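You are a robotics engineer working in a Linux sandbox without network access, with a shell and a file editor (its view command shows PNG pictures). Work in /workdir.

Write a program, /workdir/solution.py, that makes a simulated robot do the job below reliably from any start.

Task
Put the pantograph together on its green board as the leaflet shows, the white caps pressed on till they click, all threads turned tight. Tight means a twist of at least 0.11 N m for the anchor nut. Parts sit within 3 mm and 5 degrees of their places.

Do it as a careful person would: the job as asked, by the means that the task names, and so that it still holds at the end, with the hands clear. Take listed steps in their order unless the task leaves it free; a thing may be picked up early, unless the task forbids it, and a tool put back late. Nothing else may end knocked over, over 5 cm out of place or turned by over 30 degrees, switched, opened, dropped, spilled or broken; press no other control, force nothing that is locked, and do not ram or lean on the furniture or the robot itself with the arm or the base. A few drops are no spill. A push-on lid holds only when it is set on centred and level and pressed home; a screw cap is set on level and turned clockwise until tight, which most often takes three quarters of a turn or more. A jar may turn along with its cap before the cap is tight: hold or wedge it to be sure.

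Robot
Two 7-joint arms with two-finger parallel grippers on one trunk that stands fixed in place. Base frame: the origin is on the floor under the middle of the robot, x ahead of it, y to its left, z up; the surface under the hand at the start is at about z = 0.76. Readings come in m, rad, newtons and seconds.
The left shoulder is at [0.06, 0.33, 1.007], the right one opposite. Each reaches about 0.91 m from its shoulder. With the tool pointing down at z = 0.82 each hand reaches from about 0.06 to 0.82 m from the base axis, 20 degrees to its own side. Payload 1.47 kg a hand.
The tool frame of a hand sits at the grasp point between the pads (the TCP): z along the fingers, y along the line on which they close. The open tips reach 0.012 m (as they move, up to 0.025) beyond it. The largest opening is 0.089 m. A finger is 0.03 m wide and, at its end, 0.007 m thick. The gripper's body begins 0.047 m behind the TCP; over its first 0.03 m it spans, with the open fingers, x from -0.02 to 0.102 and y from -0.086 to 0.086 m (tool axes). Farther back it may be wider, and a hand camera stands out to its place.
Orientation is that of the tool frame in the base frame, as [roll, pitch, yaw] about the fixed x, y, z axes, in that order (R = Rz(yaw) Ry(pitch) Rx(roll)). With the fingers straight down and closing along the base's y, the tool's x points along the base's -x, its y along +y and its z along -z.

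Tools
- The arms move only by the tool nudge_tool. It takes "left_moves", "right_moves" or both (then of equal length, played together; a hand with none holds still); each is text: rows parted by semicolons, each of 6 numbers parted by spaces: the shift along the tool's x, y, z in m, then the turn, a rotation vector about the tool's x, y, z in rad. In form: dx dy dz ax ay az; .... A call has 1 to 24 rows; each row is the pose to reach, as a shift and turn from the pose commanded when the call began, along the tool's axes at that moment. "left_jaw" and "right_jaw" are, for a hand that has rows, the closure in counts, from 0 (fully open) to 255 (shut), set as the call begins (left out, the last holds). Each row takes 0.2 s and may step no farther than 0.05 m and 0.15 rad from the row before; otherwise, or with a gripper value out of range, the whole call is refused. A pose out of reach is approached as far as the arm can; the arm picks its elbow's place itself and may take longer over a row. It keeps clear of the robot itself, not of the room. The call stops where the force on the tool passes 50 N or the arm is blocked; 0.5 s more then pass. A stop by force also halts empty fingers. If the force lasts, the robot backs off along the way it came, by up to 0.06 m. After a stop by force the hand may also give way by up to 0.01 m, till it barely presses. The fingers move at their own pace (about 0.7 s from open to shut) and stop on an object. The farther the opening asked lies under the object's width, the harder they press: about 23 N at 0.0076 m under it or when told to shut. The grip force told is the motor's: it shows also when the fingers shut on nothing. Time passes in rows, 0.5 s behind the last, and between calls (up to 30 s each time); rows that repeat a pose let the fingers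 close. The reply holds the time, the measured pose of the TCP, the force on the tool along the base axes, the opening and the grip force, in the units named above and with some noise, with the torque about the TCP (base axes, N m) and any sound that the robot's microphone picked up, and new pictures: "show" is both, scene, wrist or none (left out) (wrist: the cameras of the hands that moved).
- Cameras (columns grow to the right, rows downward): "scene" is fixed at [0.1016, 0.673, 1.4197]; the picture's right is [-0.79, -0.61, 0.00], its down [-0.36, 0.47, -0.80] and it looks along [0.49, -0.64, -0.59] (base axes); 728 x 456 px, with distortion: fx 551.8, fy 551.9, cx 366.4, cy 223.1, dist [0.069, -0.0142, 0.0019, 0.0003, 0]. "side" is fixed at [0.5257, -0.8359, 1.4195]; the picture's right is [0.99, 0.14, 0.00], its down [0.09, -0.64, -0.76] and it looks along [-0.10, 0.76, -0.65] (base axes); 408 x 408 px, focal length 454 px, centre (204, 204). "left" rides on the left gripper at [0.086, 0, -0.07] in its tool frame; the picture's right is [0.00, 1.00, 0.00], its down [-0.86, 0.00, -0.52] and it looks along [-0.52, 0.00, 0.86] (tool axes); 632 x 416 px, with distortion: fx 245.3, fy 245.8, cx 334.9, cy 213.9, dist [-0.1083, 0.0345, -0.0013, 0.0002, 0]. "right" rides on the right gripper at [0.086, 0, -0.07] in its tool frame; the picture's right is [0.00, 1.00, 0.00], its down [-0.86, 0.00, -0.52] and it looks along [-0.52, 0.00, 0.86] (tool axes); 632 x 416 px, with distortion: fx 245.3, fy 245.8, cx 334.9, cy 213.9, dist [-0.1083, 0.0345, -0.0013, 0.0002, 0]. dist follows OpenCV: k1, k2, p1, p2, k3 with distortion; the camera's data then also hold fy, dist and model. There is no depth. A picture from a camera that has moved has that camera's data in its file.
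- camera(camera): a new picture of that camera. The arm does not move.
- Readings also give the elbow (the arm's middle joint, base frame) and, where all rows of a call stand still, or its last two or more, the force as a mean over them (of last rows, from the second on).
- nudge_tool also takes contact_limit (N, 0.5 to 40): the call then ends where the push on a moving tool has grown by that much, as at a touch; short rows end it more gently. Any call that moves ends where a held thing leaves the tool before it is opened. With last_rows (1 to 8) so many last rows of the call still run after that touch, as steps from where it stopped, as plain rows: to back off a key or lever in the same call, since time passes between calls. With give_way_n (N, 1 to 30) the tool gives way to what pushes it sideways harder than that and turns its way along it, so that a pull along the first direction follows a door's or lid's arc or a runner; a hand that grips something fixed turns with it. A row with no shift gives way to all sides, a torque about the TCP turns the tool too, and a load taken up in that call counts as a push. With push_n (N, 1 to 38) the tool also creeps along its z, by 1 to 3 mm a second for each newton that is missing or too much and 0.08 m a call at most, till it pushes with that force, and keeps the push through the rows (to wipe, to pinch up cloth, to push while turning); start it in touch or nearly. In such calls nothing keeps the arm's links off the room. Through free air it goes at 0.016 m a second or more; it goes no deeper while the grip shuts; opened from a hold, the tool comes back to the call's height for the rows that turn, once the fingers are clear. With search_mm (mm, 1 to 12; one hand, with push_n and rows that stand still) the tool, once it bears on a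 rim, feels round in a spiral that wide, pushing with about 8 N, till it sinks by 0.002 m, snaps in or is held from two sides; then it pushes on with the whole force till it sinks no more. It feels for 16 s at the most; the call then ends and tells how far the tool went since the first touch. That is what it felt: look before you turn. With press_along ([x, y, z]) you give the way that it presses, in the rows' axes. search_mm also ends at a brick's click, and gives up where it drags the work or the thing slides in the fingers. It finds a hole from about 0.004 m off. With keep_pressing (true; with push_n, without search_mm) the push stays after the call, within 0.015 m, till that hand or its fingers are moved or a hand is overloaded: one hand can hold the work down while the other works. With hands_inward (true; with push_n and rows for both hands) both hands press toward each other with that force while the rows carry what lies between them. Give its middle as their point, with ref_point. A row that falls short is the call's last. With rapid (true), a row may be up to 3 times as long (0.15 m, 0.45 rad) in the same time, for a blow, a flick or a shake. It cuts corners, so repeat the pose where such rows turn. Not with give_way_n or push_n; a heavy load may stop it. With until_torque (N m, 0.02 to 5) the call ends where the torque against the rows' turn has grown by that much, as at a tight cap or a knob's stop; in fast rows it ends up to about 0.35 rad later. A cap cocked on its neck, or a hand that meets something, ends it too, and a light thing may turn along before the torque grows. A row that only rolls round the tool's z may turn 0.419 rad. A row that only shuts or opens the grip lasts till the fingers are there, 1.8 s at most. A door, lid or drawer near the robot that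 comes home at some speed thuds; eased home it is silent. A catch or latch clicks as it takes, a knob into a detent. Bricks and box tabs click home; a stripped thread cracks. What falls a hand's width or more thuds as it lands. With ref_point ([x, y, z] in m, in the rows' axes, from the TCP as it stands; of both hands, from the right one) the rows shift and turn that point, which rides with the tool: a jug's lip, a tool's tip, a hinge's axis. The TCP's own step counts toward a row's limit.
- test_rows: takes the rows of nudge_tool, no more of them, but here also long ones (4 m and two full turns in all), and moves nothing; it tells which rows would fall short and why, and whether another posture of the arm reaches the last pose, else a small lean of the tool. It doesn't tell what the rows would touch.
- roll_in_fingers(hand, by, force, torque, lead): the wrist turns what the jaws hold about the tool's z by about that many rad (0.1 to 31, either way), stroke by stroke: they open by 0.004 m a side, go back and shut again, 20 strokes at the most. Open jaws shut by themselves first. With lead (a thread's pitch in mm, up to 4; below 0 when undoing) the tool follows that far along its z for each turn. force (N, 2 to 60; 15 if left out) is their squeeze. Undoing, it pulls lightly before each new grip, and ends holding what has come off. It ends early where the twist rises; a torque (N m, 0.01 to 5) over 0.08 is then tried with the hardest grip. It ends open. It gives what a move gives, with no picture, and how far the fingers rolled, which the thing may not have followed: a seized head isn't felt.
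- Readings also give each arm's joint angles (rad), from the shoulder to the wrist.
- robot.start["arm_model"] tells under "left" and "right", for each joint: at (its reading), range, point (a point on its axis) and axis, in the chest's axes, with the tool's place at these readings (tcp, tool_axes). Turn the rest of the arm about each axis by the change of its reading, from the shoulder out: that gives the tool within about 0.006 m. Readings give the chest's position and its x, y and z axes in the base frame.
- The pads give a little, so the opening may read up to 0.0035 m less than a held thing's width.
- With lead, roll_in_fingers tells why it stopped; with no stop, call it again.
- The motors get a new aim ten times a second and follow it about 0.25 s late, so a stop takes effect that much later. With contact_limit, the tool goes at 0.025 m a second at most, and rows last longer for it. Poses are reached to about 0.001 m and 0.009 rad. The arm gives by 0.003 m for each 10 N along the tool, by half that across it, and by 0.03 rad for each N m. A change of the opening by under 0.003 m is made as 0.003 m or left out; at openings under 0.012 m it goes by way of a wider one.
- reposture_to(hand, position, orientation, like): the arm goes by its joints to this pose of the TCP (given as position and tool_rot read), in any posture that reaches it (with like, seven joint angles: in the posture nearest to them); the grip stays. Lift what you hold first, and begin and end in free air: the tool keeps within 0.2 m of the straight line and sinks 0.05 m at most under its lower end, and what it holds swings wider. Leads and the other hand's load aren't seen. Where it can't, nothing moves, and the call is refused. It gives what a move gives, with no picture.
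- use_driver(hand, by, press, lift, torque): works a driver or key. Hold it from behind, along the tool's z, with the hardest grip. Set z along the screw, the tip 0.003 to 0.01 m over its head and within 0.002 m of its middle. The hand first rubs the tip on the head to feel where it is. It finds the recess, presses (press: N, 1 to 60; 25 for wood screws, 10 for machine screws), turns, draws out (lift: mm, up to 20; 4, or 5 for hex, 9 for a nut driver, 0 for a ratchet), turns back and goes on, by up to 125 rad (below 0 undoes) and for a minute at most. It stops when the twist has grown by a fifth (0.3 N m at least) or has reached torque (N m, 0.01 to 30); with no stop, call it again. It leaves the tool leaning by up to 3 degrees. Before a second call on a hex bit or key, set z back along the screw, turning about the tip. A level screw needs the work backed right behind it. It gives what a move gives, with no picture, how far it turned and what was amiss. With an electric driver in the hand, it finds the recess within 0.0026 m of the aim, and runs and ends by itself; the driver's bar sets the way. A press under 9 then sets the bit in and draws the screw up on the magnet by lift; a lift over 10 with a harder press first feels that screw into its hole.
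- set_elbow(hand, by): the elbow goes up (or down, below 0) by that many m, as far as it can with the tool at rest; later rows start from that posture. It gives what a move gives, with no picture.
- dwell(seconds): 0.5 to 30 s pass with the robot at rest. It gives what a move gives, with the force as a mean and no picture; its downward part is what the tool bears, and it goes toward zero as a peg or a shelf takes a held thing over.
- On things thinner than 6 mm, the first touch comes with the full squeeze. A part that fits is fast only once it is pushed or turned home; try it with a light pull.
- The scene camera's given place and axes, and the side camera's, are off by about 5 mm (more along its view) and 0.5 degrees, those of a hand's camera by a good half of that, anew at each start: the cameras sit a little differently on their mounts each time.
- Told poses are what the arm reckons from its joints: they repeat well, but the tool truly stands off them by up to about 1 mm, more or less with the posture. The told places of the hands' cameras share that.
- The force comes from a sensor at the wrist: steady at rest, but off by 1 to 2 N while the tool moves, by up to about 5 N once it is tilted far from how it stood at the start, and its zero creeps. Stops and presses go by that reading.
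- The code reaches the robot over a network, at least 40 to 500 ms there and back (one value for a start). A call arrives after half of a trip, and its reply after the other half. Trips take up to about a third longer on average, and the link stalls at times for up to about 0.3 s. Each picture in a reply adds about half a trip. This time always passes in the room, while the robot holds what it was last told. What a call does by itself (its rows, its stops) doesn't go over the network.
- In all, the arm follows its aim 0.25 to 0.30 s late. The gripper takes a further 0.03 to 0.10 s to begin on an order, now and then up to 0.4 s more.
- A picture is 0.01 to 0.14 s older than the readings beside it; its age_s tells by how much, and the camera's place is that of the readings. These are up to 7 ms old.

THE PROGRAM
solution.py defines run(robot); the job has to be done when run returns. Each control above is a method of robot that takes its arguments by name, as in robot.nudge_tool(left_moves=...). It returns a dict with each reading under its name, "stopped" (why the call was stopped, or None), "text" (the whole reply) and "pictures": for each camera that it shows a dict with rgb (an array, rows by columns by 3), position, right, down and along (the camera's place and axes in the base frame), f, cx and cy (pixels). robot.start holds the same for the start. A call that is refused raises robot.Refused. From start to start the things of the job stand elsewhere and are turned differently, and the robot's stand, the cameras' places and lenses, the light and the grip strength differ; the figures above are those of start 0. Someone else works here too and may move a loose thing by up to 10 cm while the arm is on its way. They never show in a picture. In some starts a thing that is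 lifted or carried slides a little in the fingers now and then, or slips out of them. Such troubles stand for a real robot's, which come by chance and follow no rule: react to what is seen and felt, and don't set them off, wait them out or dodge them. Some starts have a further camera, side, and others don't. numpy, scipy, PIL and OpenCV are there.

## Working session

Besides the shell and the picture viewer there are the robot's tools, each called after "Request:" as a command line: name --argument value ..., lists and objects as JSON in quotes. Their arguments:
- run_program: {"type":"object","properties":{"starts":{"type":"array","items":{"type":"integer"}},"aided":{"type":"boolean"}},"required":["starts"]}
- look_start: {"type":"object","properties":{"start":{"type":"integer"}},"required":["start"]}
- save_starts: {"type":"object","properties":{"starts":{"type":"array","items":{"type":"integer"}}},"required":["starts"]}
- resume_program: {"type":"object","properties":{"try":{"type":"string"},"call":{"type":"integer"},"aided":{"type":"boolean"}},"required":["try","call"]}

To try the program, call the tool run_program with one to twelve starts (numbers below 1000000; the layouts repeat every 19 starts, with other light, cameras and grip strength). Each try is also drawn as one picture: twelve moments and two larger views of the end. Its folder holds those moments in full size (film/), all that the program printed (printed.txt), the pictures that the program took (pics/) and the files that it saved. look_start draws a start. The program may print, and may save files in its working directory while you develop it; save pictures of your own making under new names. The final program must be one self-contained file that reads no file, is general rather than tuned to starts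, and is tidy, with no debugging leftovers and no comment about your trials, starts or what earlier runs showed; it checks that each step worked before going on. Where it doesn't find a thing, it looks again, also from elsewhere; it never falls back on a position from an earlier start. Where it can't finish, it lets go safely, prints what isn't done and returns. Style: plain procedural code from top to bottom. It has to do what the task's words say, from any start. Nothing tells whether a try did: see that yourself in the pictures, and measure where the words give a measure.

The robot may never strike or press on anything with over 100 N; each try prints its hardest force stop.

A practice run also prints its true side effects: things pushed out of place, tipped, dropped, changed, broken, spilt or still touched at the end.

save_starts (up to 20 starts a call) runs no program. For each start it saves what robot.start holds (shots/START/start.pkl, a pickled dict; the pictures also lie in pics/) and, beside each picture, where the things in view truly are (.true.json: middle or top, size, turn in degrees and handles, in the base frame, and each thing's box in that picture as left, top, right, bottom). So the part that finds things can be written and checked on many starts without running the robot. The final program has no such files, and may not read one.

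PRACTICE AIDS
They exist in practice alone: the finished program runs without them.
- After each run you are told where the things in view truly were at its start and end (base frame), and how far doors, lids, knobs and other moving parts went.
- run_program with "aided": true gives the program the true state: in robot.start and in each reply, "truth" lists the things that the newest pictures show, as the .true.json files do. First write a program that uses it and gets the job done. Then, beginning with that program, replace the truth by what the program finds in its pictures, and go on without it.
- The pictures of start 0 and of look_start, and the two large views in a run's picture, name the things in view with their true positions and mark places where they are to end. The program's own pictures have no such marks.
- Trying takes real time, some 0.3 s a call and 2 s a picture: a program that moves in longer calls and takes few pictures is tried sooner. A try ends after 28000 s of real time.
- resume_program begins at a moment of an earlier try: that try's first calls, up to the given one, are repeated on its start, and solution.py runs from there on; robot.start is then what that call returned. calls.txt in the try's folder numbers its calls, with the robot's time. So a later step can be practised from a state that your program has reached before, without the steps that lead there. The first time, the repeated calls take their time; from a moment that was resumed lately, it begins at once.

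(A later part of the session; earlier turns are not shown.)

View /workdir/v/a.png

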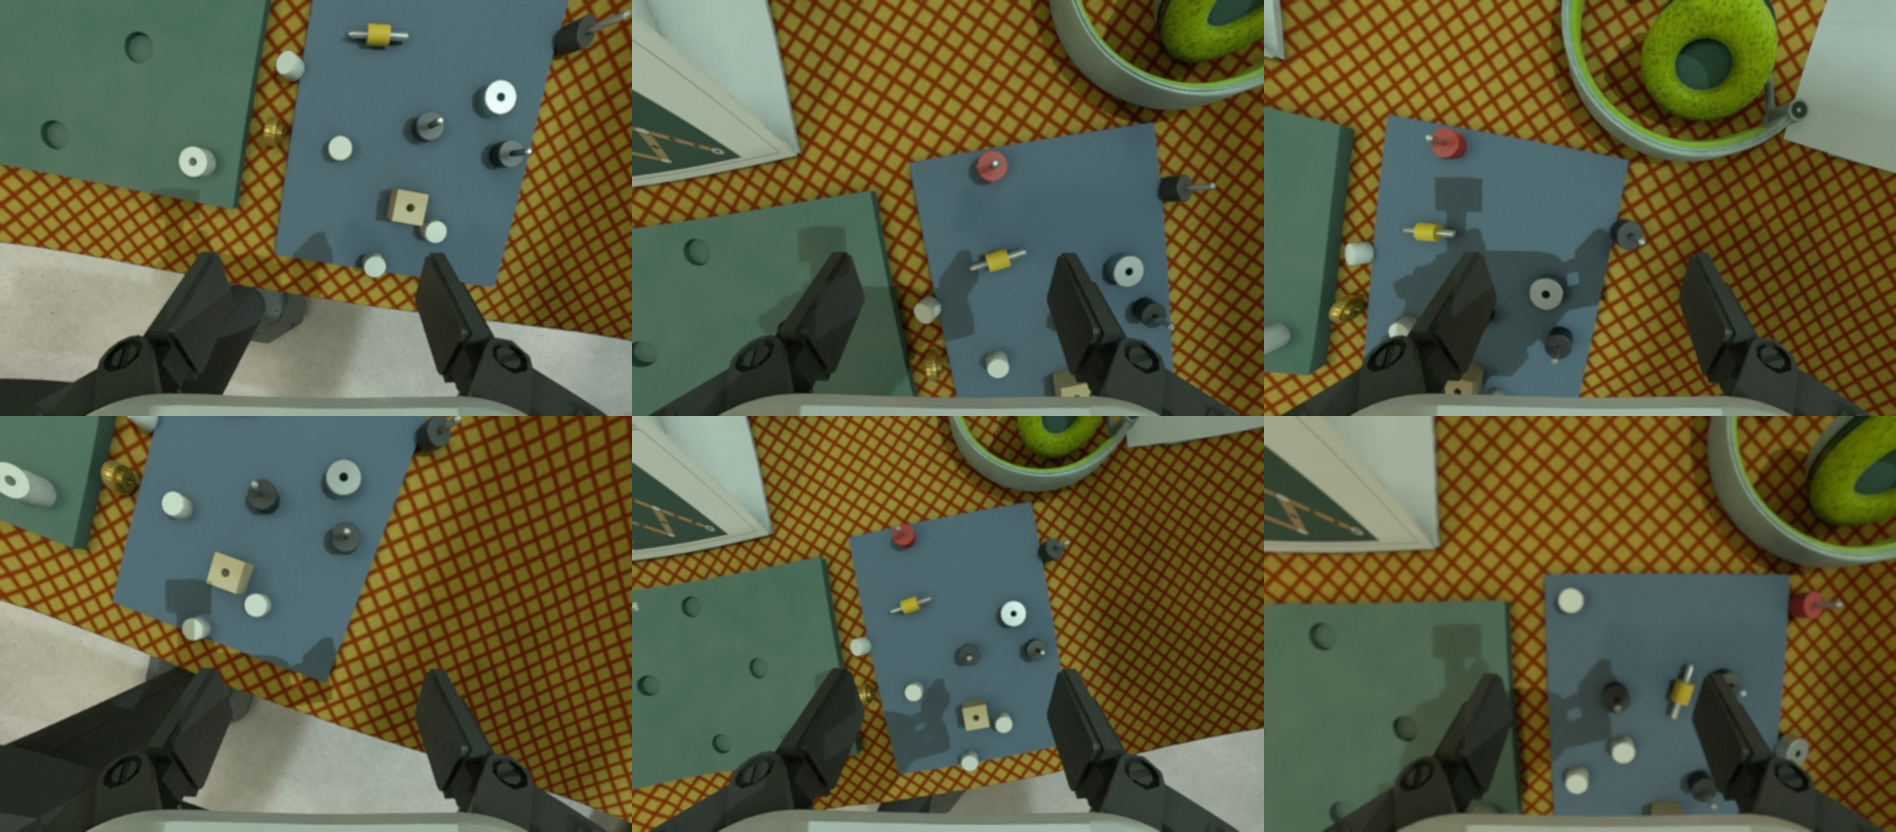

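Request:
run_program --starts '[39,40,41,42,43,44,45,46,47,48,49,50]' --aided true

```text
start 39: the program ran to its end; ended at 176 s after 64 calls; force stops 0; side effects: none; picture: runs/022_start39/film.png
truly, at the start (base frame, m): setting board middle [0.581, -0.076, 0.778], turned -90.0 degrees; pivot foot middle [0.636, -0.338, 0.782], turned 151.0 degrees; pivot foot middle [0.459, -0.443, 0.782], turned -30.0 degrees; pivot foot middle [0.542, -0.439, 0.782], turned 18.0 degrees; tracer foot middle [0.68, -0.412, 0.782], turned 171.0 degrees; long arm middle [0.569, 0.308, 0.776], turned 3.0 degrees; long arm middle [0.572, 0.258, 0.776], turned 3.0 degrees; short arm middle [0.574, 0.208, 0.776], turned 3.0 degrees; short arm middle [0.576, 0.158, 0.776], turned 3.0 degrees; lead holder middle [0.433, -0.317, 0.771], turned -82.0 degrees; ring weight middle [0.584, -0.293, 0.771], turned -167.0 degrees; pivot cap middle [0.511, -0.328, 0.772], turned 162.0 degrees; pivot cap middle [0.581, -0.482, 0.766], turned -101.0 degrees; pivot cap middle [0.705, -0.31, 0.772], turned -30.0 degrees; pivot cap middle [0.458, -0.263, 0.77], turned -145.0 degrees; anchor nut middle [0.58, -0.401, 0.772], turned 179.0 degrees
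truly, at the end (base frame, m): setting board middle [0.581, -0.076, 0.778], turned -90.0 degrees; pivot foot middle [0.636, -0.338, 0.782], turned 151.0 degrees; pivot foot middle [0.459, -0.443, 0.782], turned -30.0 degrees; pivot foot middle [0.542, -0.439, 0.782], turned 18.0 degrees; tracer foot middle [0.68, -0.412, 0.782], turned 171.0 degrees; long arm middle [0.569, 0.308, 0.776], turned 3.0 degrees; long arm middle [0.572, 0.258, 0.776], turned 3.0 degrees; short arm middle [0.574, 0.208, 0.776], turned 3.0 degrees; short arm middle [0.576, 0.158, 0.776], turned 3.0 degrees; lead holder middle [0.433, -0.317, 0.771], turned -82.0 degrees; ring weight middle [0.584, -0.293, 0.771], turned -167.0 degrees; pivot cap middle [0.511, -0.328, 0.772], turned 162.0 degrees; pivot cap middle [0.581, -0.482, 0.766], turned -101.0 degrees; pivot cap middle [0.705, -0.31, 0.772], turned -30.0 degrees; pivot cap middle [0.458, -0.263, 0.77], turned -145.0 degrees; anchor nut middle [0.58, -0.401, 0.772], turned 179.0 degrees
True [ 0.58 -0.08  0.77]
right (np.float64(0.8588528678304239), np.float64(2.9109692367813695e-05)) [ 2.74  0.56  4.63  2.46  3.28 -1.75] [581.63 -76.   772.  ] 0.1484473803887461
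[('lead holder', [0.433, -0.317, 0.771], 111), ('pivot cap', [0.458, -0.263, 0.77], 34), ('pivot foot', [0.459, -0.443, 0.782], 0), ('pivot cap', [0.511, -0.328, 0.772], 0), ('pivot foot', [0.542, -0.439, 0.782], 0), ('anchor nut', [0.58, -0.401, 0.772], 0), ('pivot cap', [0.581, -0.482, 0.766], 0), ('ring weight', [0.584, -0.293, 0.771], 0), ('pivot foot', [0.636, -0.338, 0.782], 0), ('tracer foot', [0.68, -0.412, 0.782], 0), ('pivot cap', [0.705, -0.31, 0.772], 0)]
left (np.float64(0.8703427719821163), np.float64(2.8647178088239294e-05)) [ 1.43  2.06 -7.44 -2.1  -5.01  0.42] [581.12 -76.97 772.  ] 0.13007940043780783
[('long arm', [0.569, 0.308, 0.776], 0), ('long arm', [0.572, 0.258, 0.776], 0), ('short arm', [0.574, 0.208, 0.776], 0), ('short arm', [0.576, 0.158, 0.776], 0)]

start 40: the program ran to its end; ended at 190 s after 61 calls; force stops 0; side effects: none; picture: runs/022_start40/film.png
truly, at the start (base frame, m): setting board middle [0.495, -0.027, 0.778], turned -88.0 degrees; pivot foot middle [0.461, -0.225, 0.782], turned 120.0 degrees; pivot foot middle [0.508, -0.228, 0.782], turned 116.0 degrees; pivot foot middle [0.525, -0.287, 0.782], turned 57.0 degrees; tracer foot middle [0.608, -0.251, 0.782], turned 149.0 degrees; long arm middle [0.531, 0.351, 0.776], turned -2.0 degrees; long arm middle [0.529, 0.301, 0.776], turned -2.0 degrees; short arm middle [0.527, 0.251, 0.776], turned -2.0 degrees; short arm middle [0.525, 0.201, 0.776], turned -2.0 degrees; lead holder middle [0.64, -0.412, 0.773], turned -108.0 degrees; ring weight middle [0.562, -0.355, 0.771], turned -84.0 degrees; pivot cap middle [0.42, -0.433, 0.766], turned 158.0 degrees; pivot cap middle [0.405, -0.29, 0.772], turned 94.0 degrees; pivot cap middle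 [0.568, -0.416, 0.772], turned 12.0 degrees; pivot cap middle [0.412, -0.235, 0.772], turned -155.0 degrees; anchor nut middle [0.444, -0.389, 0.772], turned -128.0 degrees
truly, at the end (base frame, m): setting board middle [0.495, -0.027, 0.778], turned -88.0 degrees; pivot foot middle [0.461, -0.225, 0.782], turned 120.0 degrees; pivot foot middle [0.508, -0.228, 0.782], turned 116.0 degrees; pivot foot middle [0.525, -0.287, 0.782], turned 57.0 degrees; tracer foot middle [0.608, -0.251, 0.782], turned 149.0 degrees; long arm middle [0.531, 0.351, 0.776], turned -2.0 degrees; long arm middle [0.529, 0.301, 0.776], turned -2.0 degrees; short arm middle [0.527, 0.251, 0.776], turned -2.0 degrees; short arm middle [0.525, 0.201, 0.776], turned -2.0 degrees; lead holder middle [0.64, -0.412, 0.773], turned -108.0 degrees; ring weight middle [0.562, -0.355, 0.771], turned -84.0 degrees; pivot cap middle [0.42, -0.433, 0.766], turned 158.0 degrees; pivot cap middle [0.405, -0.29, 0.772], turned 94.0 degrees; pivot cap middle [0.568, -0.416, 0.772], turned 12.0 degrees; pivot cap middle [0.412, -0.235, 0.772], turned -155.0 degrees; anchor nut middle [0.444, -0.389, 0.772], turned -128.0 degrees
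True [ 0.5  -0.03  0.77]
right (np.float64(0.8643986583612842), np.float64(2.9240602351956435e-05)) [ 0.38 -0.52  0.1  -1.91  2.32 -0.24] [495.35 -26.74 772.  ] 1.6060366079769173
[('pivot cap', [0.405, -0.29, 0.772], 0), ('pivot cap', [0.412, -0.235, 0.772], 0), ('pivot cap', [0.42, -0.433, 0.766], 0), ('anchor nut', [0.444, -0.389, 0.772], 0), ('pivot foot', [0.461, -0.225, 0.782], 0), ('pivot foot', [0.508, -0.228, 0.782], 0), ('pivot foot', [0.525, -0.287, 0.782], 0), ('ring weight', [0.562, -0.355, 0.771], 0), ('pivot cap', [0.568, -0.416, 0.772], 0), ('tracer foot', [0.608, -0.251, 0.782], 0), ('lead holder', [0.64, -0.412, 0.773], 90)]
left (np.float64(0.8194583751253761), np.float64(3.071822486564811e-05)) [ 1.68  2.77  2.57 -2.36  0.45 -1.3 ] [496.12 -27.51 772.  ] 1.4862832353923305
[('short arm', [0.525, 0.201, 0.776], 0), ('short arm', [0.527, 0.251, 0.776], 0), ('long arm', [0.529, 0.301, 0.776], 0), ('long arm', [0.531, 0.351, 0.776], 0)]

start 41: the program ran to its end; ended at 163 s after 60 calls; force stops 0; side effects: none; picture: runs/022_start41/film.png
truly, at the start (base frame, m): setting board middle [0.58, -0.08, 0.778], turned -90.0 degrees; pivot foot middle [0.597, -0.483, 0.776], turned 166.0 degrees; pivot foot middle [0.519, -0.484, 0.776], turned -126.0 degrees; pivot foot middle [0.429, -0.352, 0.779], turned -94.0 degrees; tracer foot middle [0.567, -0.328, 0.782], turned 115.0 degrees; long arm middle [0.57, 0.301, 0.776], turned 4.0 degrees; long arm middle [0.574, 0.251, 0.776], turned 4.0 degrees; short arm middle [0.578, 0.202, 0.776], turned 4.0 degrees; short arm middle [0.582, 0.152, 0.776], turned 4.0 degrees; lead holder middle [0.584, -0.376, 0.773], turned 63.0 degrees; ring weight middle [0.678, -0.437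, 0.771], turned 112.0 degrees; pivot cap middle [0.652, -0.312, 0.772], turned 112.0 degrees; pivot cap middle [0.441, -0.438, 0.772], turned -138.0 degrees; pivot cap middle [0.459, -0.29, 0.772], turned 120.0 degrees; pivot cap middle [0.533, -0.403, 0.772], turned -13.0 degrees; anchor nut middle [0.529, -0.263, 0.769], turned -119.0 degrees
truly, at the end (base frame, m): setting board middle [0.58, -0.08, 0.778], turned -90.0 degrees; pivot foot middle [0.597, -0.483, 0.776], turned 166.0 degrees; pivot foot middle [0.519, -0.484, 0.776], turned -126.0 degrees; pivot foot middle [0.429, -0.352, 0.779], turned -94.0 degrees; tracer foot middle [0.567, -0.328, 0.782], turned 115.0 degrees; long arm middle [0.57, 0.301, 0.776], turned 4.0 degrees; long arm middle [0.574, 0.251, 0.776], turned 4.0 degrees; short arm middle [0.578, 0.202, 0.776], turned 4.0 degrees; short arm middle [0.582, 0.152, 0.776], turned 4.0 degrees; lead holder middle [0.584, -0.376, 0.773], turned 63.0 degrees; ring weight middle [0.678, -0.437, 0.771], turned 112.0 degrees; pivot cap middle [0.652, -0.312, 0.772], turned 112.0 degrees; pivot cap middle [0.441, -0.438, 0.772], turned -138.0 degrees; pivot cap middle [0.459, -0.29, 0.772], turned 120.0 degrees; pivot cap middle [0.533, -0.403, 0.772], turned -13.0 degrees; anchor nut middle [0.529, -0.263, 0.769], turned -119.0 degrees
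True [ 0.58 -0.08  0.77]
right (np.float64(0.861764705882353), np.float64(2.914641710011214e-05)) [ 0.23 -0.21  1.71  2.9   0.67 -1.64] [580.52 -79.25 772.  ] 0.12525924868229119
[('pivot foot', [0.429, -0.352, 0.779], 26), ('pivot cap', [0.441, -0.438, 0.772], 0), ('pivot cap', [0.459, -0.29, 0.772], 0), ('pivot foot', [0.519, -0.484, 0.776], 0), ('anchor nut', [0.529, -0.263, 0.769], 45), ('pivot cap', [0.533, -0.403, 0.772], 0), ('tracer foot', [0.567, -0.328, 0.782], 0), ('lead holder', [0.584, -0.376, 0.773], 90), ('pivot foot', [0.597, -0.483, 0.776], 0), ('pivot cap', [0.652, -0.312, 0.772], 0), ('ring weight', [0.678, -0.437, 0.771], 0)]
left (np.float64(0.8483201581027668), np.float64(3.1315131357022225e-05)) [ 1.63 -0.88 -1.02  3.45 -1.71 -1.03] [579.93 -80.51 772.  ] -0.13278203401875752
[('long arm', [0.57, 0.301, 0.776], 0), ('long arm', [0.574, 0.251, 0.776], 0), ('short arm', [0.578, 0.202, 0.776], 0), ('short arm', [0.582, 0.152, 0.776], 0)]

start 42: the program ran to its end; ended at 165 s after 59 calls; force stops 0; side effects: none; picture: runs/022_start42/film.png
truly, at the start (base frame, m): setting board middle [0.654, 0.027, 0.778], turned -89.0 degrees; pivot foot middle [0.768, -0.268, 0.782], turned -100.0 degrees; pivot foot middle [0.528, -0.266, 0.778], turned 120.0 degrees; pivot foot middle [0.611, -0.173, 0.782], turned -141.0 degrees; tracer foot middle [0.753, -0.314, 0.782], turned 104.0 degrees; long arm middle [0.651, 0.394, 0.776], turned 0.0 degrees; long arm middle [0.651, 0.344, 0.776], turned 0.0 degrees; short arm middle [0.651, 0.294, 0.776], turned 0.0 degrees; short arm middle [0.651, 0.244, 0.776], turned 0.0 degrees; lead holder middle [0.566, -0.329, 0.773], turned 34.0 degrees; ring weight middle [0.801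, -0.208, 0.771], turned 61.0 degrees; pivot cap middle [0.631, -0.363, 0.772], turned 1.0 degrees; pivot cap middle [0.558, -0.182, 0.772], turned 162.0 degrees; pivot cap middle [0.645, -0.217, 0.772], turned -96.0 degrees; pivot cap middle [0.709, -0.189, 0.772], turned -137.0 degrees; anchor nut middle [0.694, -0.251, 0.772], turned -100.0 degrees
truly, at the end (base frame, m): setting board middle [0.654, 0.027, 0.778], turned -89.0 degrees; pivot foot middle [0.768, -0.268, 0.782], turned -100.0 degrees; pivot foot middle [0.528, -0.266, 0.778], turned 120.0 degrees; pivot foot middle [0.611, -0.173, 0.782], turned -141.0 degrees; tracer foot middle [0.753, -0.314, 0.782], turned 104.0 degrees; long arm middle [0.651, 0.394, 0.776], turned 0.0 degrees; long arm middle [0.651, 0.344, 0.776], turned 0.0 degrees; short arm middle [0.651, 0.294, 0.776], turned 0.0 degrees; short arm middle [0.651, 0.244, 0.776], turned 0.0 degrees; lead holder middle [0.566, -0.329, 0.773], turned 34.0 degrees; ring weight middle [0.801, -0.208, 0.771], turned 61.0 degrees; pivot cap middle [0.631, -0.363, 0.772], turned 1.0 degrees; pivot cap middle [0.558, -0.182, 0.772], turned 162.0 degrees; pivot cap middle [0.645, -0.217, 0.772], turned -96.0 degrees; pivot cap middle [0.709, -0.189, 0.772], turned -137.0 degrees; anchor nut middle [0.694, -0.251, 0.772], turned -100.0 degrees
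True [0.65 0.03 0.77]
right (np.float64(0.8236788617886179), np.float64(3.5427356557473554e-05)) [-0.1  -0.38 -7.27  3.47 -1.52  5.27] [652.01  28.13 772.  ] 1.2519434711104058
[('pivot foot', [0.528, -0.266, 0.778], 23), ('pivot cap', [0.558, -0.182, 0.772], 0), ('lead holder', [0.566, -0.329, 0.773], 90), ('pivot foot', [0.611, -0.173, 0.782], 0), ('pivot cap', [0.631, -0.363, 0.772], 0), ('pivot cap', [0.645, -0.217, 0.772], 0), ('anchor nut', [0.694, -0.251, 0.772], 0), ('pivot cap', [0.709, -0.189, 0.772], 0), ('tracer foot', [0.753, -0.314, 0.782], 0), ('pivot foot', [0.768, -0.268, 0.782], 0), ('ring weight', [0.801, -0.208, 0.771], 0)]
left (np.float64(0.8465421504290762), np.float64(3.219678313791317e-05)) [ 0.61  2.07 -3.05  0.59  0.71 -2.64] [653.82  27.96 772.  ] 1.2402949187494703
[('long arm', [0.651, 0.394, 0.776], 0), ('long arm', [0.651, 0.344, 0.776], 0), ('short arm', [0.651, 0.294, 0.776], 0), ('short arm', [0.651, 0.244, 0.776], 0)]

start 43: the program ran to its end; ended at 158 s after 58 calls; force stops 0; side effects: none; picture: runs/022_start43/film.png
truly, at the start (base frame, m): setting board middle [0.676, -0.02, 0.778], turned -91.0 degrees; pivot foot middle [0.683, -0.245, 0.782], turned 121.0 degrees; pivot foot middle [0.694, -0.394, 0.782], turned -47.0 degrees; pivot foot middle [0.835, -0.292, 0.771], turned -90.0 degrees; tracer foot middle [0.552, -0.416, 0.782], turned 57.0 degrees; long arm middle [0.665, 0.35, 0.776], turned 5.0 degrees; long arm middle [0.669, 0.3, 0.776], turned 5.0 degrees; short arm middle [0.673, 0.25, 0.776], turned 5.0 degrees; short arm middle [0.677, 0.201, 0.776], turned 5.0 degrees; lead holder middle [0.77, -0.343, 0.773], turned -105.0 degrees; ring weight middle [0.673, -0.335,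 0.771], turned -14.0 degrees; pivot cap middle [0.82, -0.21, 0.766], turned -119.0 degrees; pivot cap middle [0.619, -0.352, 0.772], turned 97.0 degrees; pivot cap middle [0.787, -0.39, 0.772], turned -147.0 degrees; pivot cap middle [0.558, -0.359, 0.772], turned -102.0 degrees; anchor nut middle [0.581, -0.287, 0.772], turned -175.0 degrees
truly, at the end (base frame, m): setting board middle [0.676, -0.02, 0.778], turned -91.0 degrees; pivot foot middle [0.683, -0.245, 0.782], turned 121.0 degrees; pivot foot middle [0.694, -0.394, 0.782], turned -47.0 degrees; pivot foot middle [0.835, -0.292, 0.771], turned -90.0 degrees; tracer foot middle [0.552, -0.416, 0.782], turned 57.0 degrees; long arm middle [0.665, 0.35, 0.776], turned 5.0 degrees; long arm middle [0.669, 0.3, 0.776], turned 5.0 degrees; short arm middle [0.673, 0.25, 0.776], turned 5.0 degrees; short arm middle [0.677, 0.201, 0.776], turned 5.0 degrees; lead holder middle [0.77, -0.343, 0.773], turned -105.0 degrees; ring weight middle [0.673, -0.335, 0.771], turned -14.0 degrees; pivot cap middle [0.82, -0.21, 0.766], turned -119.0 degrees; pivot cap middle [0.619, -0.352, 0.772], turned 97.0 degrees; pivot cap middle [0.787, -0.39, 0.772], turned -147.0 degrees; pivot cap middle [0.558, -0.359, 0.772], turned -102.0 degrees; anchor nut middle [0.581, -0.287, 0.772], turned -175.0 degrees
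True [ 0.67 -0.02  0.77]
right (np.float64(0.8628571428571429), np.float64(3.257635375647036e-05)) [0.38 0.33 2.35 0.31 0.58 3.28] [676.3  -20.49 772.  ] -0.5827395046406623
[('tracer foot', [0.552, -0.416, 0.782], 0), ('pivot cap', [0.558, -0.359, 0.772], 0), ('anchor nut', [0.581, -0.287, 0.772], 0), ('pivot cap', [0.619, -0.352, 0.772], 0), ('ring weight', [0.673, -0.335, 0.771], 0), ('pivot foot', [0.683, -0.245, 0.782], 0), ('pivot foot', [0.694, -0.394, 0.782], 0), ('lead holder', [0.77, -0.343, 0.773], 90), ('pivot cap', [0.787, -0.39, 0.772], 0), ('pivot cap', [0.82, -0.21, 0.766], 0), ('pivot foot', [0.835, -0.292, 0.771], 90)]
left (np.float64(0.8220472440944881), np.float64(3.6641099349286465e-05)) [ 0.76  0.14  3.64 -0.57  2.78  0.26] [675.12 -20.05 772.  ] -0.6390728567359858
[('long arm', [0.665, 0.35, 0.776], 0), ('long arm', [0.669, 0.3, 0.776], 0), ('short arm', [0.673, 0.25, 0.776], 0), ('short arm', [0.677, 0.201, 0.776], 0)]

start 44: the program ran to its end; ended at 156 s after 58 calls; force stops 0; side effects: none; picture: runs/022_start44/film.png
truly, at the start (base frame, m): setting board middle [0.534, 0.022, 0.778], turned -94.0 degrees; pivot foot middle [0.566, -0.225, 0.782], turned -91.0 degrees; pivot foot middle [0.445, -0.207, 0.782], turned 34.0 degrees; pivot foot middle [0.622, -0.366, 0.782], turned -74.0 degrees; tracer foot middle [0.466, -0.323, 0.782], turned -130.0 degrees; long arm middle [0.511, 0.405, 0.776], turned 0.0 degrees; long arm middle [0.51, 0.355, 0.776], turned 0.0 degrees; short arm middle [0.51, 0.305, 0.776], turned 0.0 degrees; short arm middle [0.51, 0.255, 0.776], turned 0.0 degrees; lead holder middle [0.584, -0.342, 0.773], turned -24.0 degrees; ring weight middle [0.396, -0.315, 0.771],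 turned 80.0 degrees; pivot cap middle [0.526, -0.252, 0.772], turned 113.0 degrees; pivot cap middle [0.392, -0.237, 0.772], turned 55.0 degrees; pivot cap middle [0.671, -0.253, 0.766], turned 169.0 degrees; pivot cap middle [0.565, -0.175, 0.772], turned 28.0 degrees; anchor nut middle [0.494, -0.207, 0.772], turned -172.0 degrees
truly, at the end (base frame, m): setting board middle [0.534, 0.022, 0.778], turned -94.0 degrees; pivot foot middle [0.566, -0.225, 0.782], turned -91.0 degrees; pivot foot middle [0.445, -0.207, 0.782], turned 34.0 degrees; pivot foot middle [0.622, -0.366, 0.782], turned -74.0 degrees; tracer foot middle [0.466, -0.323, 0.782], turned -130.0 degrees; long arm middle [0.511, 0.405, 0.776], turned 0.0 degrees; long arm middle [0.51, 0.355, 0.776], turned 0.0 degrees; short arm middle [0.51, 0.305, 0.776], turned 0.0 degrees; short arm middle [0.51, 0.255, 0.776], turned 0.0 degrees; lead holder middle [0.584, -0.342, 0.773], turned -24.0 degrees; ring weight middle [0.396, -0.315, 0.771], turned 80.0 degrees; pivot cap middle [0.526, -0.252, 0.772], turned 113.0 degrees; pivot cap middle [0.392, -0.237, 0.772], turned 55.0 degrees; pivot cap middle [0.671, -0.253, 0.766], turned 169.0 degrees; pivot cap middle [0.565, -0.175, 0.772], turned 28.0 degrees; anchor nut middle [0.494, -0.207, 0.772], turned -172.0 degrees
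True [0.53 0.02 0.77]
right (np.float64(0.85595703125), np.float64(2.9846098140006276e-05)) [ 0.85  0.25  3.17 -0.16  0.54  3.43] [533.81  21.83 772.  ] -4.037833470967321
[('pivot cap', [0.392, -0.237, 0.772], 0), ('ring weight', [0.396, -0.315, 0.771], 0), ('pivot foot', [0.445, -0.207, 0.782], 0), ('tracer foot', [0.466, -0.323, 0.782], 0), ('anchor nut', [0.494, -0.207, 0.772], 0), ('pivot cap', [0.526, -0.252, 0.772], 0), ('pivot cap', [0.565, -0.175, 0.772], 0), ('pivot foot', [0.566, -0.225, 0.782], 0), ('lead holder', [0.584, -0.342, 0.773], 90), ('pivot foot', [0.622, -0.366, 0.782], 0), ('pivot cap', [0.671, -0.253, 0.766], 0)]
left (np.float64(0.8819409704852427), np.float64(2.8638337106239386e-05)) [-1.45  3.    3.8   2.89  1.51 -3.01] [533.21  22.06 772.  ] -4.039967115669635
[('long arm', [0.51, 0.355, 0.776], 0), ('short arm', [0.51, 0.305, 0.776], 0), ('short arm', [0.51, 0.255, 0.776], 0), ('long arm', [0.511, 0.405, 0.776], 0)]

start 45: the program ran to its end; ended at 162 s after 61 calls; force stops 0; side effects: none; picture: runs/022_start45/film.png
truly, at the start (base frame, m): setting board middle [0.575, -0.071, 0.778], turned -92.0 degrees; pivot foot middle [0.442, -0.366, 0.782], turned 56.0 degrees; pivot foot middle [0.53, -0.439, 0.782], turned -178.0 degrees; pivot foot middle [0.489, -0.41, 0.782], turned -178.0 degrees; tracer foot middle [0.639, -0.483, 0.778], turned -79.0 degrees; long arm middle [0.575, 0.285, 0.776], turned 0.0 degrees; long arm middle [0.575, 0.235, 0.776], turned 0.0 degrees; short arm middle [0.575, 0.185, 0.776], turned 0.0 degrees; short arm middle [0.575, 0.135, 0.776], turned 0.0 degrees; lead holder middle [0.59, -0.307, 0.773], turned 27.0 degrees; ring weight middle [0.54, -0.35, 0.771],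 turned 107.0 degrees; pivot cap middle [0.55, -0.306, 0.772], turned -108.0 degrees; pivot cap middle [0.722, -0.346, 0.766], turned -56.0 degrees; pivot cap middle [0.689, -0.478, 0.769], turned 67.0 degrees; pivot cap middle [0.629, -0.279, 0.772], turned 32.0 degrees; anchor nut middle [0.663, -0.373, 0.772], turned 58.0 degrees
truly, at the end (base frame, m): setting board middle [0.575, -0.071, 0.778], turned -92.0 degrees; pivot foot middle [0.442, -0.366, 0.782], turned 56.0 degrees; pivot foot middle [0.53, -0.439, 0.782], turned -178.0 degrees; pivot foot middle [0.489, -0.41, 0.782], turned -178.0 degrees; tracer foot middle [0.639, -0.483, 0.778], turned -79.0 degrees; long arm middle [0.575, 0.285, 0.776], turned 0.0 degrees; long arm middle [0.575, 0.235, 0.776], turned 0.0 degrees; short arm middle [0.575, 0.185, 0.776], turned 0.0 degrees; short arm middle [0.575, 0.135, 0.776], turned 0.0 degrees; lead holder middle [0.59, -0.307, 0.773], turned 27.0 degrees; ring weight middle [0.54, -0.35, 0.771], turned 107.0 degrees; pivot cap middle [0.55, -0.306, 0.772], turned -108.0 degrees; pivot cap middle [0.722, -0.346, 0.766], turned -56.0 degrees; pivot cap middle [0.689, -0.478, 0.769], turned 67.0 degrees; pivot cap middle [0.629, -0.279, 0.772], turned 32.0 degrees; anchor nut middle [0.663, -0.373, 0.772], turned 58.0 degrees
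True [ 0.58 -0.07  0.77]
right (np.float64(0.8922774225282833), np.float64(2.874095966776142e-05)) [ 1.5   1.71 -4.72 -0.78 -0.74 -0.68] [574.45 -70.16 772.  ] -1.9363324058002316
[('pivot foot', [0.442, -0.366, 0.782], 0), ('pivot foot', [0.489, -0.41, 0.782], 0), ('pivot foot', [0.53, -0.439, 0.782], 0), ('ring weight', [0.54, -0.35, 0.771], 0), ('pivot cap', [0.55, -0.306, 0.772], 0), ('lead holder', [0.59, -0.307, 0.773], 90), ('pivot cap', [0.629, -0.279, 0.772], 0), ('tracer foot', [0.639, -0.483, 0.778], 21), ('anchor nut', [0.663, -0.373, 0.772], 0), ('pivot cap', [0.689, -0.478, 0.769], 25), ('pivot cap', [0.722, -0.346, 0.766], 0)]
left (np.float64(0.8550505050505051), np.float64(3.187703564507429e-05)) [0.67 1.58 2.8  4.94 4.93 2.62] [575.41 -69.68 772.  ] -1.9627991738669486
[('long arm', [0.575, 0.285, 0.776], 0), ('long arm', [0.575, 0.235, 0.776], 0), ('short arm', [0.575, 0.185, 0.776], 0), ('short arm', [0.575, 0.135, 0.776], 0)]

start 46: the program ran to its end; ended at 177 s after 63 calls; force stops 0; side effects: none; picture: runs/022_start46/film.png
truly, at the start (base frame, m): setting board middle [0.529, -0.083, 0.778], turned -89.0 degrees; pivot foot middle [0.625, -0.328, 0.782], turned -15.0 degrees; pivot foot middle [0.404, -0.366, 0.782], turned 94.0 degrees; pivot foot middle [0.672, -0.286, 0.778], turned 113.0 degrees; tracer foot middle [0.566, -0.46, 0.782], turned -136.0 degrees; long arm middle [0.519, 0.286, 0.776], turned -1.0 degrees; long arm middle [0.519, 0.236, 0.776], turned -1.0 degrees; short arm middle [0.518, 0.186, 0.776], turned -1.0 degrees; short arm middle [0.517, 0.136, 0.776], turned -1.0 degrees; lead holder middle [0.475, -0.393, 0.773], turned 151.0 degrees; ring weight middle [0.619, -0.423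, 0.771], turned -34.0 degrees; pivot cap middle [0.404, -0.404, 0.772], turned -128.0 degrees; pivot cap middle [0.48, -0.427, 0.772], turned -74.0 degrees; pivot cap middle [0.411, -0.312, 0.772], turned -10.0 degrees; pivot cap middle [0.645, -0.364, 0.772], turned 95.0 degrees; anchor nut middle [0.383, -0.258, 0.766], turned -68.0 degrees
truly, at the end (base frame, m): setting board middle [0.529, -0.083, 0.778], turned -89.0 degrees; pivot foot middle [0.625, -0.328, 0.782], turned -15.0 degrees; pivot foot middle [0.404, -0.366, 0.782], turned 94.0 degrees; pivot foot middle [0.672, -0.286, 0.778], turned 113.0 degrees; tracer foot middle [0.566, -0.46, 0.782], turned -136.0 degrees; long arm middle [0.519, 0.286, 0.776], turned -1.0 degrees; long arm middle [0.519, 0.236, 0.776], turned -1.0 degrees; short arm middle [0.518, 0.186, 0.776], turned -1.0 degrees; short arm middle [0.517, 0.136, 0.776], turned -1.0 degrees; lead holder middle [0.475, -0.393, 0.773], turned 151.0 degrees; ring weight middle [0.619, -0.423, 0.771], turned -34.0 degrees; pivot cap middle [0.404, -0.404, 0.772], turned -128.0 degrees; pivot cap middle [0.48, -0.427, 0.772], turned -74.0 degrees; pivot cap middle [0.411, -0.312, 0.772], turned -10.0 degrees; pivot cap middle [0.645, -0.364, 0.772], turned 95.0 degrees; anchor nut middle [0.383, -0.258, 0.766], turned -68.0 degrees
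True [ 0.53 -0.08  0.77]
right (np.float64(0.8478802992518704), np.float64(3.066273128352301e-05)) [ 1.14  2.45  3.43 -1.49 -2.45  4.24] [528.43 -83.84 772.  ] 0.9795001890771918
[('anchor nut', [0.383, -0.258, 0.766], 0), ('pivot foot', [0.404, -0.366, 0.782], 0), ('pivot cap', [0.404, -0.404, 0.772], 0), ('pivot cap', [0.411, -0.312, 0.772], 0), ('lead holder', [0.475, -0.393, 0.773], 90), ('pivot cap', [0.48, -0.427, 0.772], 0), ('tracer foot', [0.566, -0.46, 0.782], 0), ('ring weight', [0.619, -0.423, 0.771], 0), ('pivot foot', [0.625, -0.328, 0.782], 0), ('pivot cap', [0.645, -0.364, 0.772], 0), ('pivot foot', [0.672, -0.286, 0.778], 21)]
left (np.float64(0.8686818632309217), np.float64(2.9797057523429717e-05)) [ 2.1   1.8  -0.77  3.27  3.4   0.25] [528.48 -82.61 772.  ] 1.0873516110321988
[('short arm', [0.517, 0.136, 0.776], 0), ('short arm', [0.518, 0.186, 0.776], 0), ('long arm', [0.519, 0.286, 0.776], 0), ('long arm', [0.519, 0.236, 0.776], 0)]

start 47: the program ran to its end; ended at 204 s after 66 calls; force stops 0; side effects: none; picture: runs/022_start47/film.png
truly, at the start (base frame, m): setting board middle [0.48, 0.067, 0.778], turned -88.0 degrees; pivot foot middle [0.33, -0.246, 0.779], turned 146.0 degrees; pivot foot middle [0.579, -0.123, 0.782], turned -177.0 degrees; pivot foot middle [0.387, -0.138, 0.782], turned 54.0 degrees; tracer foot middle [0.437, -0.137, 0.782], turned -72.0 degrees; long arm middle [0.468, 0.434, 0.776], turned 4.0 degrees; long arm middle [0.472, 0.384, 0.776], turned 4.0 degrees; short arm middle [0.475, 0.335, 0.776], turned 4.0 degrees; short arm middle [0.479, 0.285, 0.776], turned 4.0 degrees; lead holder middle [0.482, -0.271, 0.773], turned -84.0 degrees; ring weight middle [0.33, -0.19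, 0.769], turned 53.0 degrees; pivot cap middle [0.505, -0.331, 0.769], turned -5.0 degrees; pivot cap middle [0.417, -0.26, 0.772], turned 25.0 degrees; pivot cap middle [0.343, -0.138, 0.772], turned -18.0 degrees; pivot cap middle [0.377, -0.292, 0.772], turned -151.0 degrees; anchor nut middle [0.438, -0.184, 0.772], turned 42.0 degrees
truly, at the end (base frame, m): setting board middle [0.48, 0.067, 0.778], turned -88.0 degrees; pivot foot middle [0.33, -0.246, 0.779], turned 146.0 degrees; pivot foot middle [0.579, -0.123, 0.782], turned -177.0 degrees; pivot foot middle [0.387, -0.138, 0.782], turned 54.0 degrees; tracer foot middle [0.437, -0.137, 0.782], turned -72.0 degrees; long arm middle [0.468, 0.434, 0.776], turned 4.0 degrees; long arm middle [0.472, 0.384, 0.776], turned 4.0 degrees; short arm middle [0.475, 0.335, 0.776], turned 4.0 degrees; short arm middle [0.479, 0.285, 0.776], turned 4.0 degrees; lead holder middle [0.482, -0.271, 0.773], turned -84.0 degrees; ring weight middle [0.33, -0.19, 0.769], turned 53.0 degrees; pivot cap middle [0.505, -0.331, 0.769], turned -5.0 degrees; pivot cap middle [0.417, -0.26, 0.772], turned 25.0 degrees; pivot cap middle [0.343, -0.138, 0.772], turned -18.0 degrees; pivot cap middle [0.377, -0.292, 0.772], turned -151.0 degrees; anchor nut middle [0.438, -0.184, 0.772], turned 42.0 degrees
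True [0.48 0.07 0.77]
right (np.float64(0.895702559150169), np.float64(3.1685767369151206e-05)) [ 0.7   3.43 -5.33  1.25  0.51 -1.12] [479.36  67.73 772.  ] 1.6770720956453962
[('pivot foot', [0.33, -0.246, 0.779], 29), ('ring weight', [0.33, -0.19, 0.769], 16), ('pivot cap', [0.343, -0.138, 0.772], 0), ('pivot cap', [0.377, -0.292, 0.772], 0), ('pivot foot', [0.387, -0.138, 0.782], 0), ('pivot cap', [0.417, -0.26, 0.772], 0), ('tracer foot', [0.437, -0.137, 0.782], 0), ('anchor nut', [0.438, -0.184, 0.772], 0), ('lead holder', [0.482, -0.271, 0.773], 90), ('pivot cap', [0.505, -0.331, 0.769], 90), ('pivot foot', [0.579, -0.123, 0.782], 0)]
left (np.float64(0.8587824351297405), np.float64(2.901738682172907e-05)) [ 2.28  0.88 -0.45 -4.59 -0.79  0.97] [480.74  67.28 772.  ] 1.6790419937850793
[('long arm', [0.468, 0.434, 0.776], 0), ('long arm', [0.472, 0.384, 0.776], 0), ('short arm', [0.475, 0.335, 0.776], 0), ('short arm', [0.479, 0.285, 0.776], 0)]

start 48: the program ran to its end; ended at 209 s after 68 calls; force stops 0; side effects: none; picture: runs/022_start48/film.png
truly, at the start (base frame, m): setting board middle [0.466, 0.069, 0.778], turned -93.0 degrees; pivot foot middle [0.511, -0.259, 0.782], turned -129.0 degrees; pivot foot middle [0.518, -0.303, 0.782], turned 37.0 degrees; pivot foot middle [0.378, -0.246, 0.782], turned -153.0 degrees; tracer foot middle [0.574, -0.333, 0.778], turned 85.0 degrees; long arm middle [0.46, 0.439, 0.776], turned 2.0 degrees; long arm middle [0.462, 0.389, 0.776], turned 2.0 degrees; short arm middle [0.464, 0.339, 0.776], turned 2.0 degrees; short arm middle [0.466, 0.289, 0.776], turned 2.0 degrees; lead holder middle [0.431, -0.192, 0.773], turned -161.0 degrees; ring weight middle [0.443, -0.236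, 0.771], turned 149.0 degrees; pivot cap middle [0.588, -0.283, 0.772], turned 175.0 degrees; pivot cap middle [0.328, -0.283, 0.769], turned -79.0 degrees; pivot cap middle [0.586, -0.201, 0.772], turned 41.0 degrees; pivot cap middle [0.444, -0.333, 0.766], turned -132.0 degrees; anchor nut middle [0.331, -0.31, 0.767], turned 104.0 degrees
truly, at the end (base frame, m): setting board middle [0.466, 0.069, 0.778], turned -93.0 degrees; pivot foot middle [0.511, -0.259, 0.782], turned -129.0 degrees; pivot foot middle [0.518, -0.303, 0.782], turned 37.0 degrees; pivot foot middle [0.378, -0.246, 0.782], turned -153.0 degrees; tracer foot middle [0.574, -0.333, 0.778], turned 85.0 degrees; long arm middle [0.46, 0.439, 0.776], turned 2.0 degrees; long arm middle [0.462, 0.389, 0.776], turned 2.0 degrees; short arm middle [0.464, 0.339, 0.776], turned 2.0 degrees; short arm middle [0.466, 0.289, 0.776], turned 2.0 degrees; lead holder middle [0.431, -0.192, 0.773], turned -161.0 degrees; ring weight middle [0.443, -0.236, 0.771], turned 149.0 degrees; pivot cap middle [0.588, -0.283, 0.772], turned 175.0 degrees; pivot cap middle [0.328, -0.283, 0.769], turned -79.0 degrees; pivot cap middle [0.586, -0.201, 0.772], turned 41.0 degrees; pivot cap middle [0.444, -0.333, 0.766], turned -132.0 degrees; anchor nut middle [0.331, -0.31, 0.767], turned 104.0 degrees
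True [0.47 0.07 0.77]
right (np.float64(0.8602409638554217), np.float64(2.9588537161523522e-05)) [ 1.65 -1.1   2.01 -4.25 -0.93 -3.32] [466.02  69.94 772.  ] -2.556833957167714
[('pivot cap', [0.328, -0.283, 0.769], 90), ('anchor nut', [0.331, -0.31, 0.767], 8), ('pivot foot', [0.378, -0.246, 0.782], 0), ('lead holder', [0.431, -0.192, 0.773], 90), ('ring weight', [0.443, -0.236, 0.771], 0), ('pivot cap', [0.444, -0.333, 0.766], 0), ('pivot foot', [0.511, -0.259, 0.782], 0), ('pivot foot', [0.518, -0.303, 0.782], 0), ('tracer foot', [0.574, -0.333, 0.778], 20), ('pivot cap', [0.586, -0.201, 0.772], 0), ('pivot cap', [0.588, -0.283, 0.772], 0)]
left (np.float64(0.8697838109602816), np.float64(2.9018030025155636e-05)) [ 1.32  0.92  5.07 -0.36 -1.36 -3.76] [466.36  69.83 772.  ] -2.6152274380288483
[('long arm', [0.46, 0.439, 0.776], 0), ('long arm', [0.462, 0.389, 0.776], 0), ('short arm', [0.464, 0.339, 0.776], 0), ('short arm', [0.466, 0.289, 0.776], 0)]

start 49: the program ran to its end; ended at 205 s after 70 calls; force stops 0; side effects: none; picture: runs/022_start49/film.png
truly, at the start (base frame, m): setting board middle [0.518, -0.022, 0.778], turned -88.0 degrees; pivot foot middle [0.568, -0.401, 0.782], turned -158.0 degrees; pivot foot middle [0.478, -0.21, 0.779], turned -54.0 degrees; pivot foot middle [0.616, -0.316, 0.782], turned -105.0 degrees; tracer foot middle [0.45, -0.434, 0.778], turned -115.0 degrees; long arm middle [0.516, 0.351, 0.776], turned 0.0 degrees; long arm middle [0.516, 0.301, 0.776], turned 0.0 degrees; short arm middle [0.516, 0.251, 0.776], turned 0.0 degrees; short arm middle [0.516, 0.201, 0.776], turned 0.0 degrees; lead holder middle [0.405, -0.386, 0.773], turned -143.0 degrees; ring weight middle [0.477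, -0.357, 0.771], turned -80.0 degrees; pivot cap middle [0.41, -0.252, 0.772], turned -45.0 degrees; pivot cap middle [0.64, -0.426, 0.77], turned -70.0 degrees; pivot cap middle [0.376, -0.327, 0.769], turned -87.0 degrees; pivot cap middle [0.483, -0.292, 0.772], turned 3.0 degrees; anchor nut middle [0.519, -0.415, 0.772], turned 148.0 degrees
truly, at the end (base frame, m): setting board middle [0.518, -0.022, 0.778], turned -88.0 degrees; pivot foot middle [0.568, -0.401, 0.782], turned -158.0 degrees; pivot foot middle [0.478, -0.21, 0.779], turned -54.0 degrees; pivot foot middle [0.616, -0.316, 0.782], turned -105.0 degrees; tracer foot middle [0.45, -0.434, 0.778], turned -115.0 degrees; long arm middle [0.516, 0.351, 0.776], turned 0.0 degrees; long arm middle [0.516, 0.301, 0.776], turned 0.0 degrees; short arm middle [0.516, 0.251, 0.776], turned 0.0 degrees; short arm middle [0.516, 0.201, 0.776], turned 0.0 degrees; lead holder middle [0.405, -0.386, 0.773], turned -143.0 degrees; ring weight middle [0.477, -0.357, 0.771], turned -80.0 degrees; pivot cap middle [0.41, -0.252, 0.772], turned -45.0 degrees; pivot cap middle [0.64, -0.426, 0.77], turned -70.0 degrees; pivot cap middle [0.376, -0.327, 0.769], turned -87.0 degrees; pivot cap middle [0.431, -0.293, 0.772], turned 3.0 degrees; anchor nut middle [0.519, -0.415, 0.772], turned 148.0 degrees
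True [ 0.52 -0.03  0.77]
right (np.float64(0.780060120240481), np.float64(3.232095359592414e-05)) [-0.41  3.23 -1.54 -1.61 -4.12  0.76] [517.94 -23.24 772.  ] 1.994840659826561
[('pivot cap', [0.376, -0.327, 0.769], 85), ('lead holder', [0.405, -0.386, 0.773], 90), ('pivot cap', [0.41, -0.252, 0.772], 0), ('tracer foot', [0.45, -0.434, 0.778], 18), ('ring weight', [0.477, -0.357, 0.771], 0), ('pivot foot', [0.478, -0.21, 0.779], 29), ('pivot cap', [0.483, -0.292, 0.772], 0), ('anchor nut', [0.519, -0.415, 0.772], 0), ('pivot foot', [0.568, -0.401, 0.782], 0), ('pivot foot', [0.616, -0.316, 0.782], 0), ('pivot cap', [0.64, -0.426, 0.77], 30)]
left (np.float64(0.8455560951918407), np.float64(2.865727588308421e-05)) [ 0.74 -2.15 -5.36 -2.72  2.9   1.8 ] [516.43 -22.18 772.  ] 2.135691087853118
[('long arm', [0.516, 0.351, 0.776], 0), ('long arm', [0.516, 0.301, 0.776], 0), ('short arm', [0.516, 0.251, 0.776], 0), ('short arm', [0.516, 0.201, 0.776], 0)]

start 50: the program ran to its end; ended at 195 s after 61 calls; force stops 0; side effects: none; picture: runs/022_start50/film.png
truly, at the start (base frame, m): setting board middle [0.443, 0.029, 0.778], turned -90.0 degrees; pivot foot middle [0.388, -0.245, 0.782], turned 125.0 degrees; pivot foot middle [0.531, -0.258, 0.782], turned -70.0 degrees; pivot foot middle [0.414, -0.297, 0.782], turned -96.0 degrees; tracer foot middle [0.589, -0.394, 0.771], turned 6.0 degrees; long arm middle [0.454, 0.393, 0.776], turned 3.0 degrees; long arm middle [0.457, 0.343, 0.776], turned 3.0 degrees; short arm middle [0.46, 0.293, 0.776], turned 3.0 degrees; short arm middle [0.463, 0.244, 0.776], turned 3.0 degrees; lead holder middle [0.618, -0.158, 0.767], turned -76.0 degrees; ring weight middle [0.419, -0.367, 0.771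], turned 31.0 degrees; pivot cap middle [0.371, -0.31, 0.772], turned 96.0 degrees; pivot cap middle [0.33, -0.336, 0.766], turned 122.0 degrees; pivot cap middle [0.573, -0.274, 0.772], turned -76.0 degrees; pivot cap middle [0.523, -0.301, 0.772], turned 161.0 degrees; anchor nut middle [0.474, -0.243, 0.772], turned 64.0 degrees
truly, at the end (base frame, m): setting board middle [0.443, 0.029, 0.778], turned -90.0 degrees; pivot foot middle [0.388, -0.245, 0.782], turned 125.0 degrees; pivot foot middle [0.531, -0.258, 0.782], turned -70.0 degrees; pivot foot middle [0.414, -0.297, 0.782], turned -96.0 degrees; tracer foot middle [0.589, -0.394, 0.771], turned 6.0 degrees; long arm middle [0.454, 0.393, 0.776], turned 3.0 degrees; long arm middle [0.457, 0.343, 0.776], turned 3.0 degrees; short arm middle [0.46, 0.293, 0.776], turned 3.0 degrees; short arm middle [0.463, 0.244, 0.776], turned 3.0 degrees; lead holder middle [0.618, -0.158, 0.767], turned -76.0 degrees; ring weight middle [0.419, -0.367, 0.771], turned 31.0 degrees; pivot cap middle [0.371, -0.31, 0.772], turned 96.0 degrees; pivot cap middle [0.33, -0.336, 0.766], turned 122.0 degrees; pivot cap middle [0.573, -0.274, 0.772], turned -76.0 degrees; pivot cap middle [0.523, -0.301, 0.772], turned 161.0 degrees; anchor nut middle [0.474, -0.243, 0.772], turned 64.0 degrees
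True [0.44 0.03 0.77]
right (np.float64(0.8711240310077519), np.float64(2.9196452210713848e-05)) [ 0.03  2.62 -0.86 -2.72 -0.68  0.2 ] [443.34  28.8  772.  ] 0.11914098048799047
[('pivot cap', [0.33, -0.336, 0.766], 0), ('pivot cap', [0.371, -0.31, 0.772], 0), ('pivot foot', [0.388, -0.245, 0.782], 0), ('pivot foot', [0.414, -0.297, 0.782], 0), ('ring weight', [0.419, -0.367, 0.771], 0), ('anchor nut', [0.474, -0.243, 0.772], 0), ('pivot cap', [0.523, -0.301, 0.772], 0), ('pivot foot', [0.531, -0.258, 0.782], 0), ('pivot cap', [0.573, -0.274, 0.772], 0), ('tracer foot', [0.589, -0.394, 0.771], 90), ('lead holder', [0.618, -0.158, 0.767], 90)]
setback the right hand fell short of a pose
left (np.float64(0.8526473526473527), np.float64(2.8892275517534274e-05)) [ 2.26  0.28  1.76 -1.99 -4.23 -0.15] [443.07  27.58 772.  ] 0.016911075843544236
[('long arm', [0.454, 0.393, 0.776], 0), ('long arm', [0.457, 0.343, 0.776], 0), ('short arm', [0.46, 0.293, 0.776], 0), ('short arm', [0.463, 0.244, 0.776], 0)]
```

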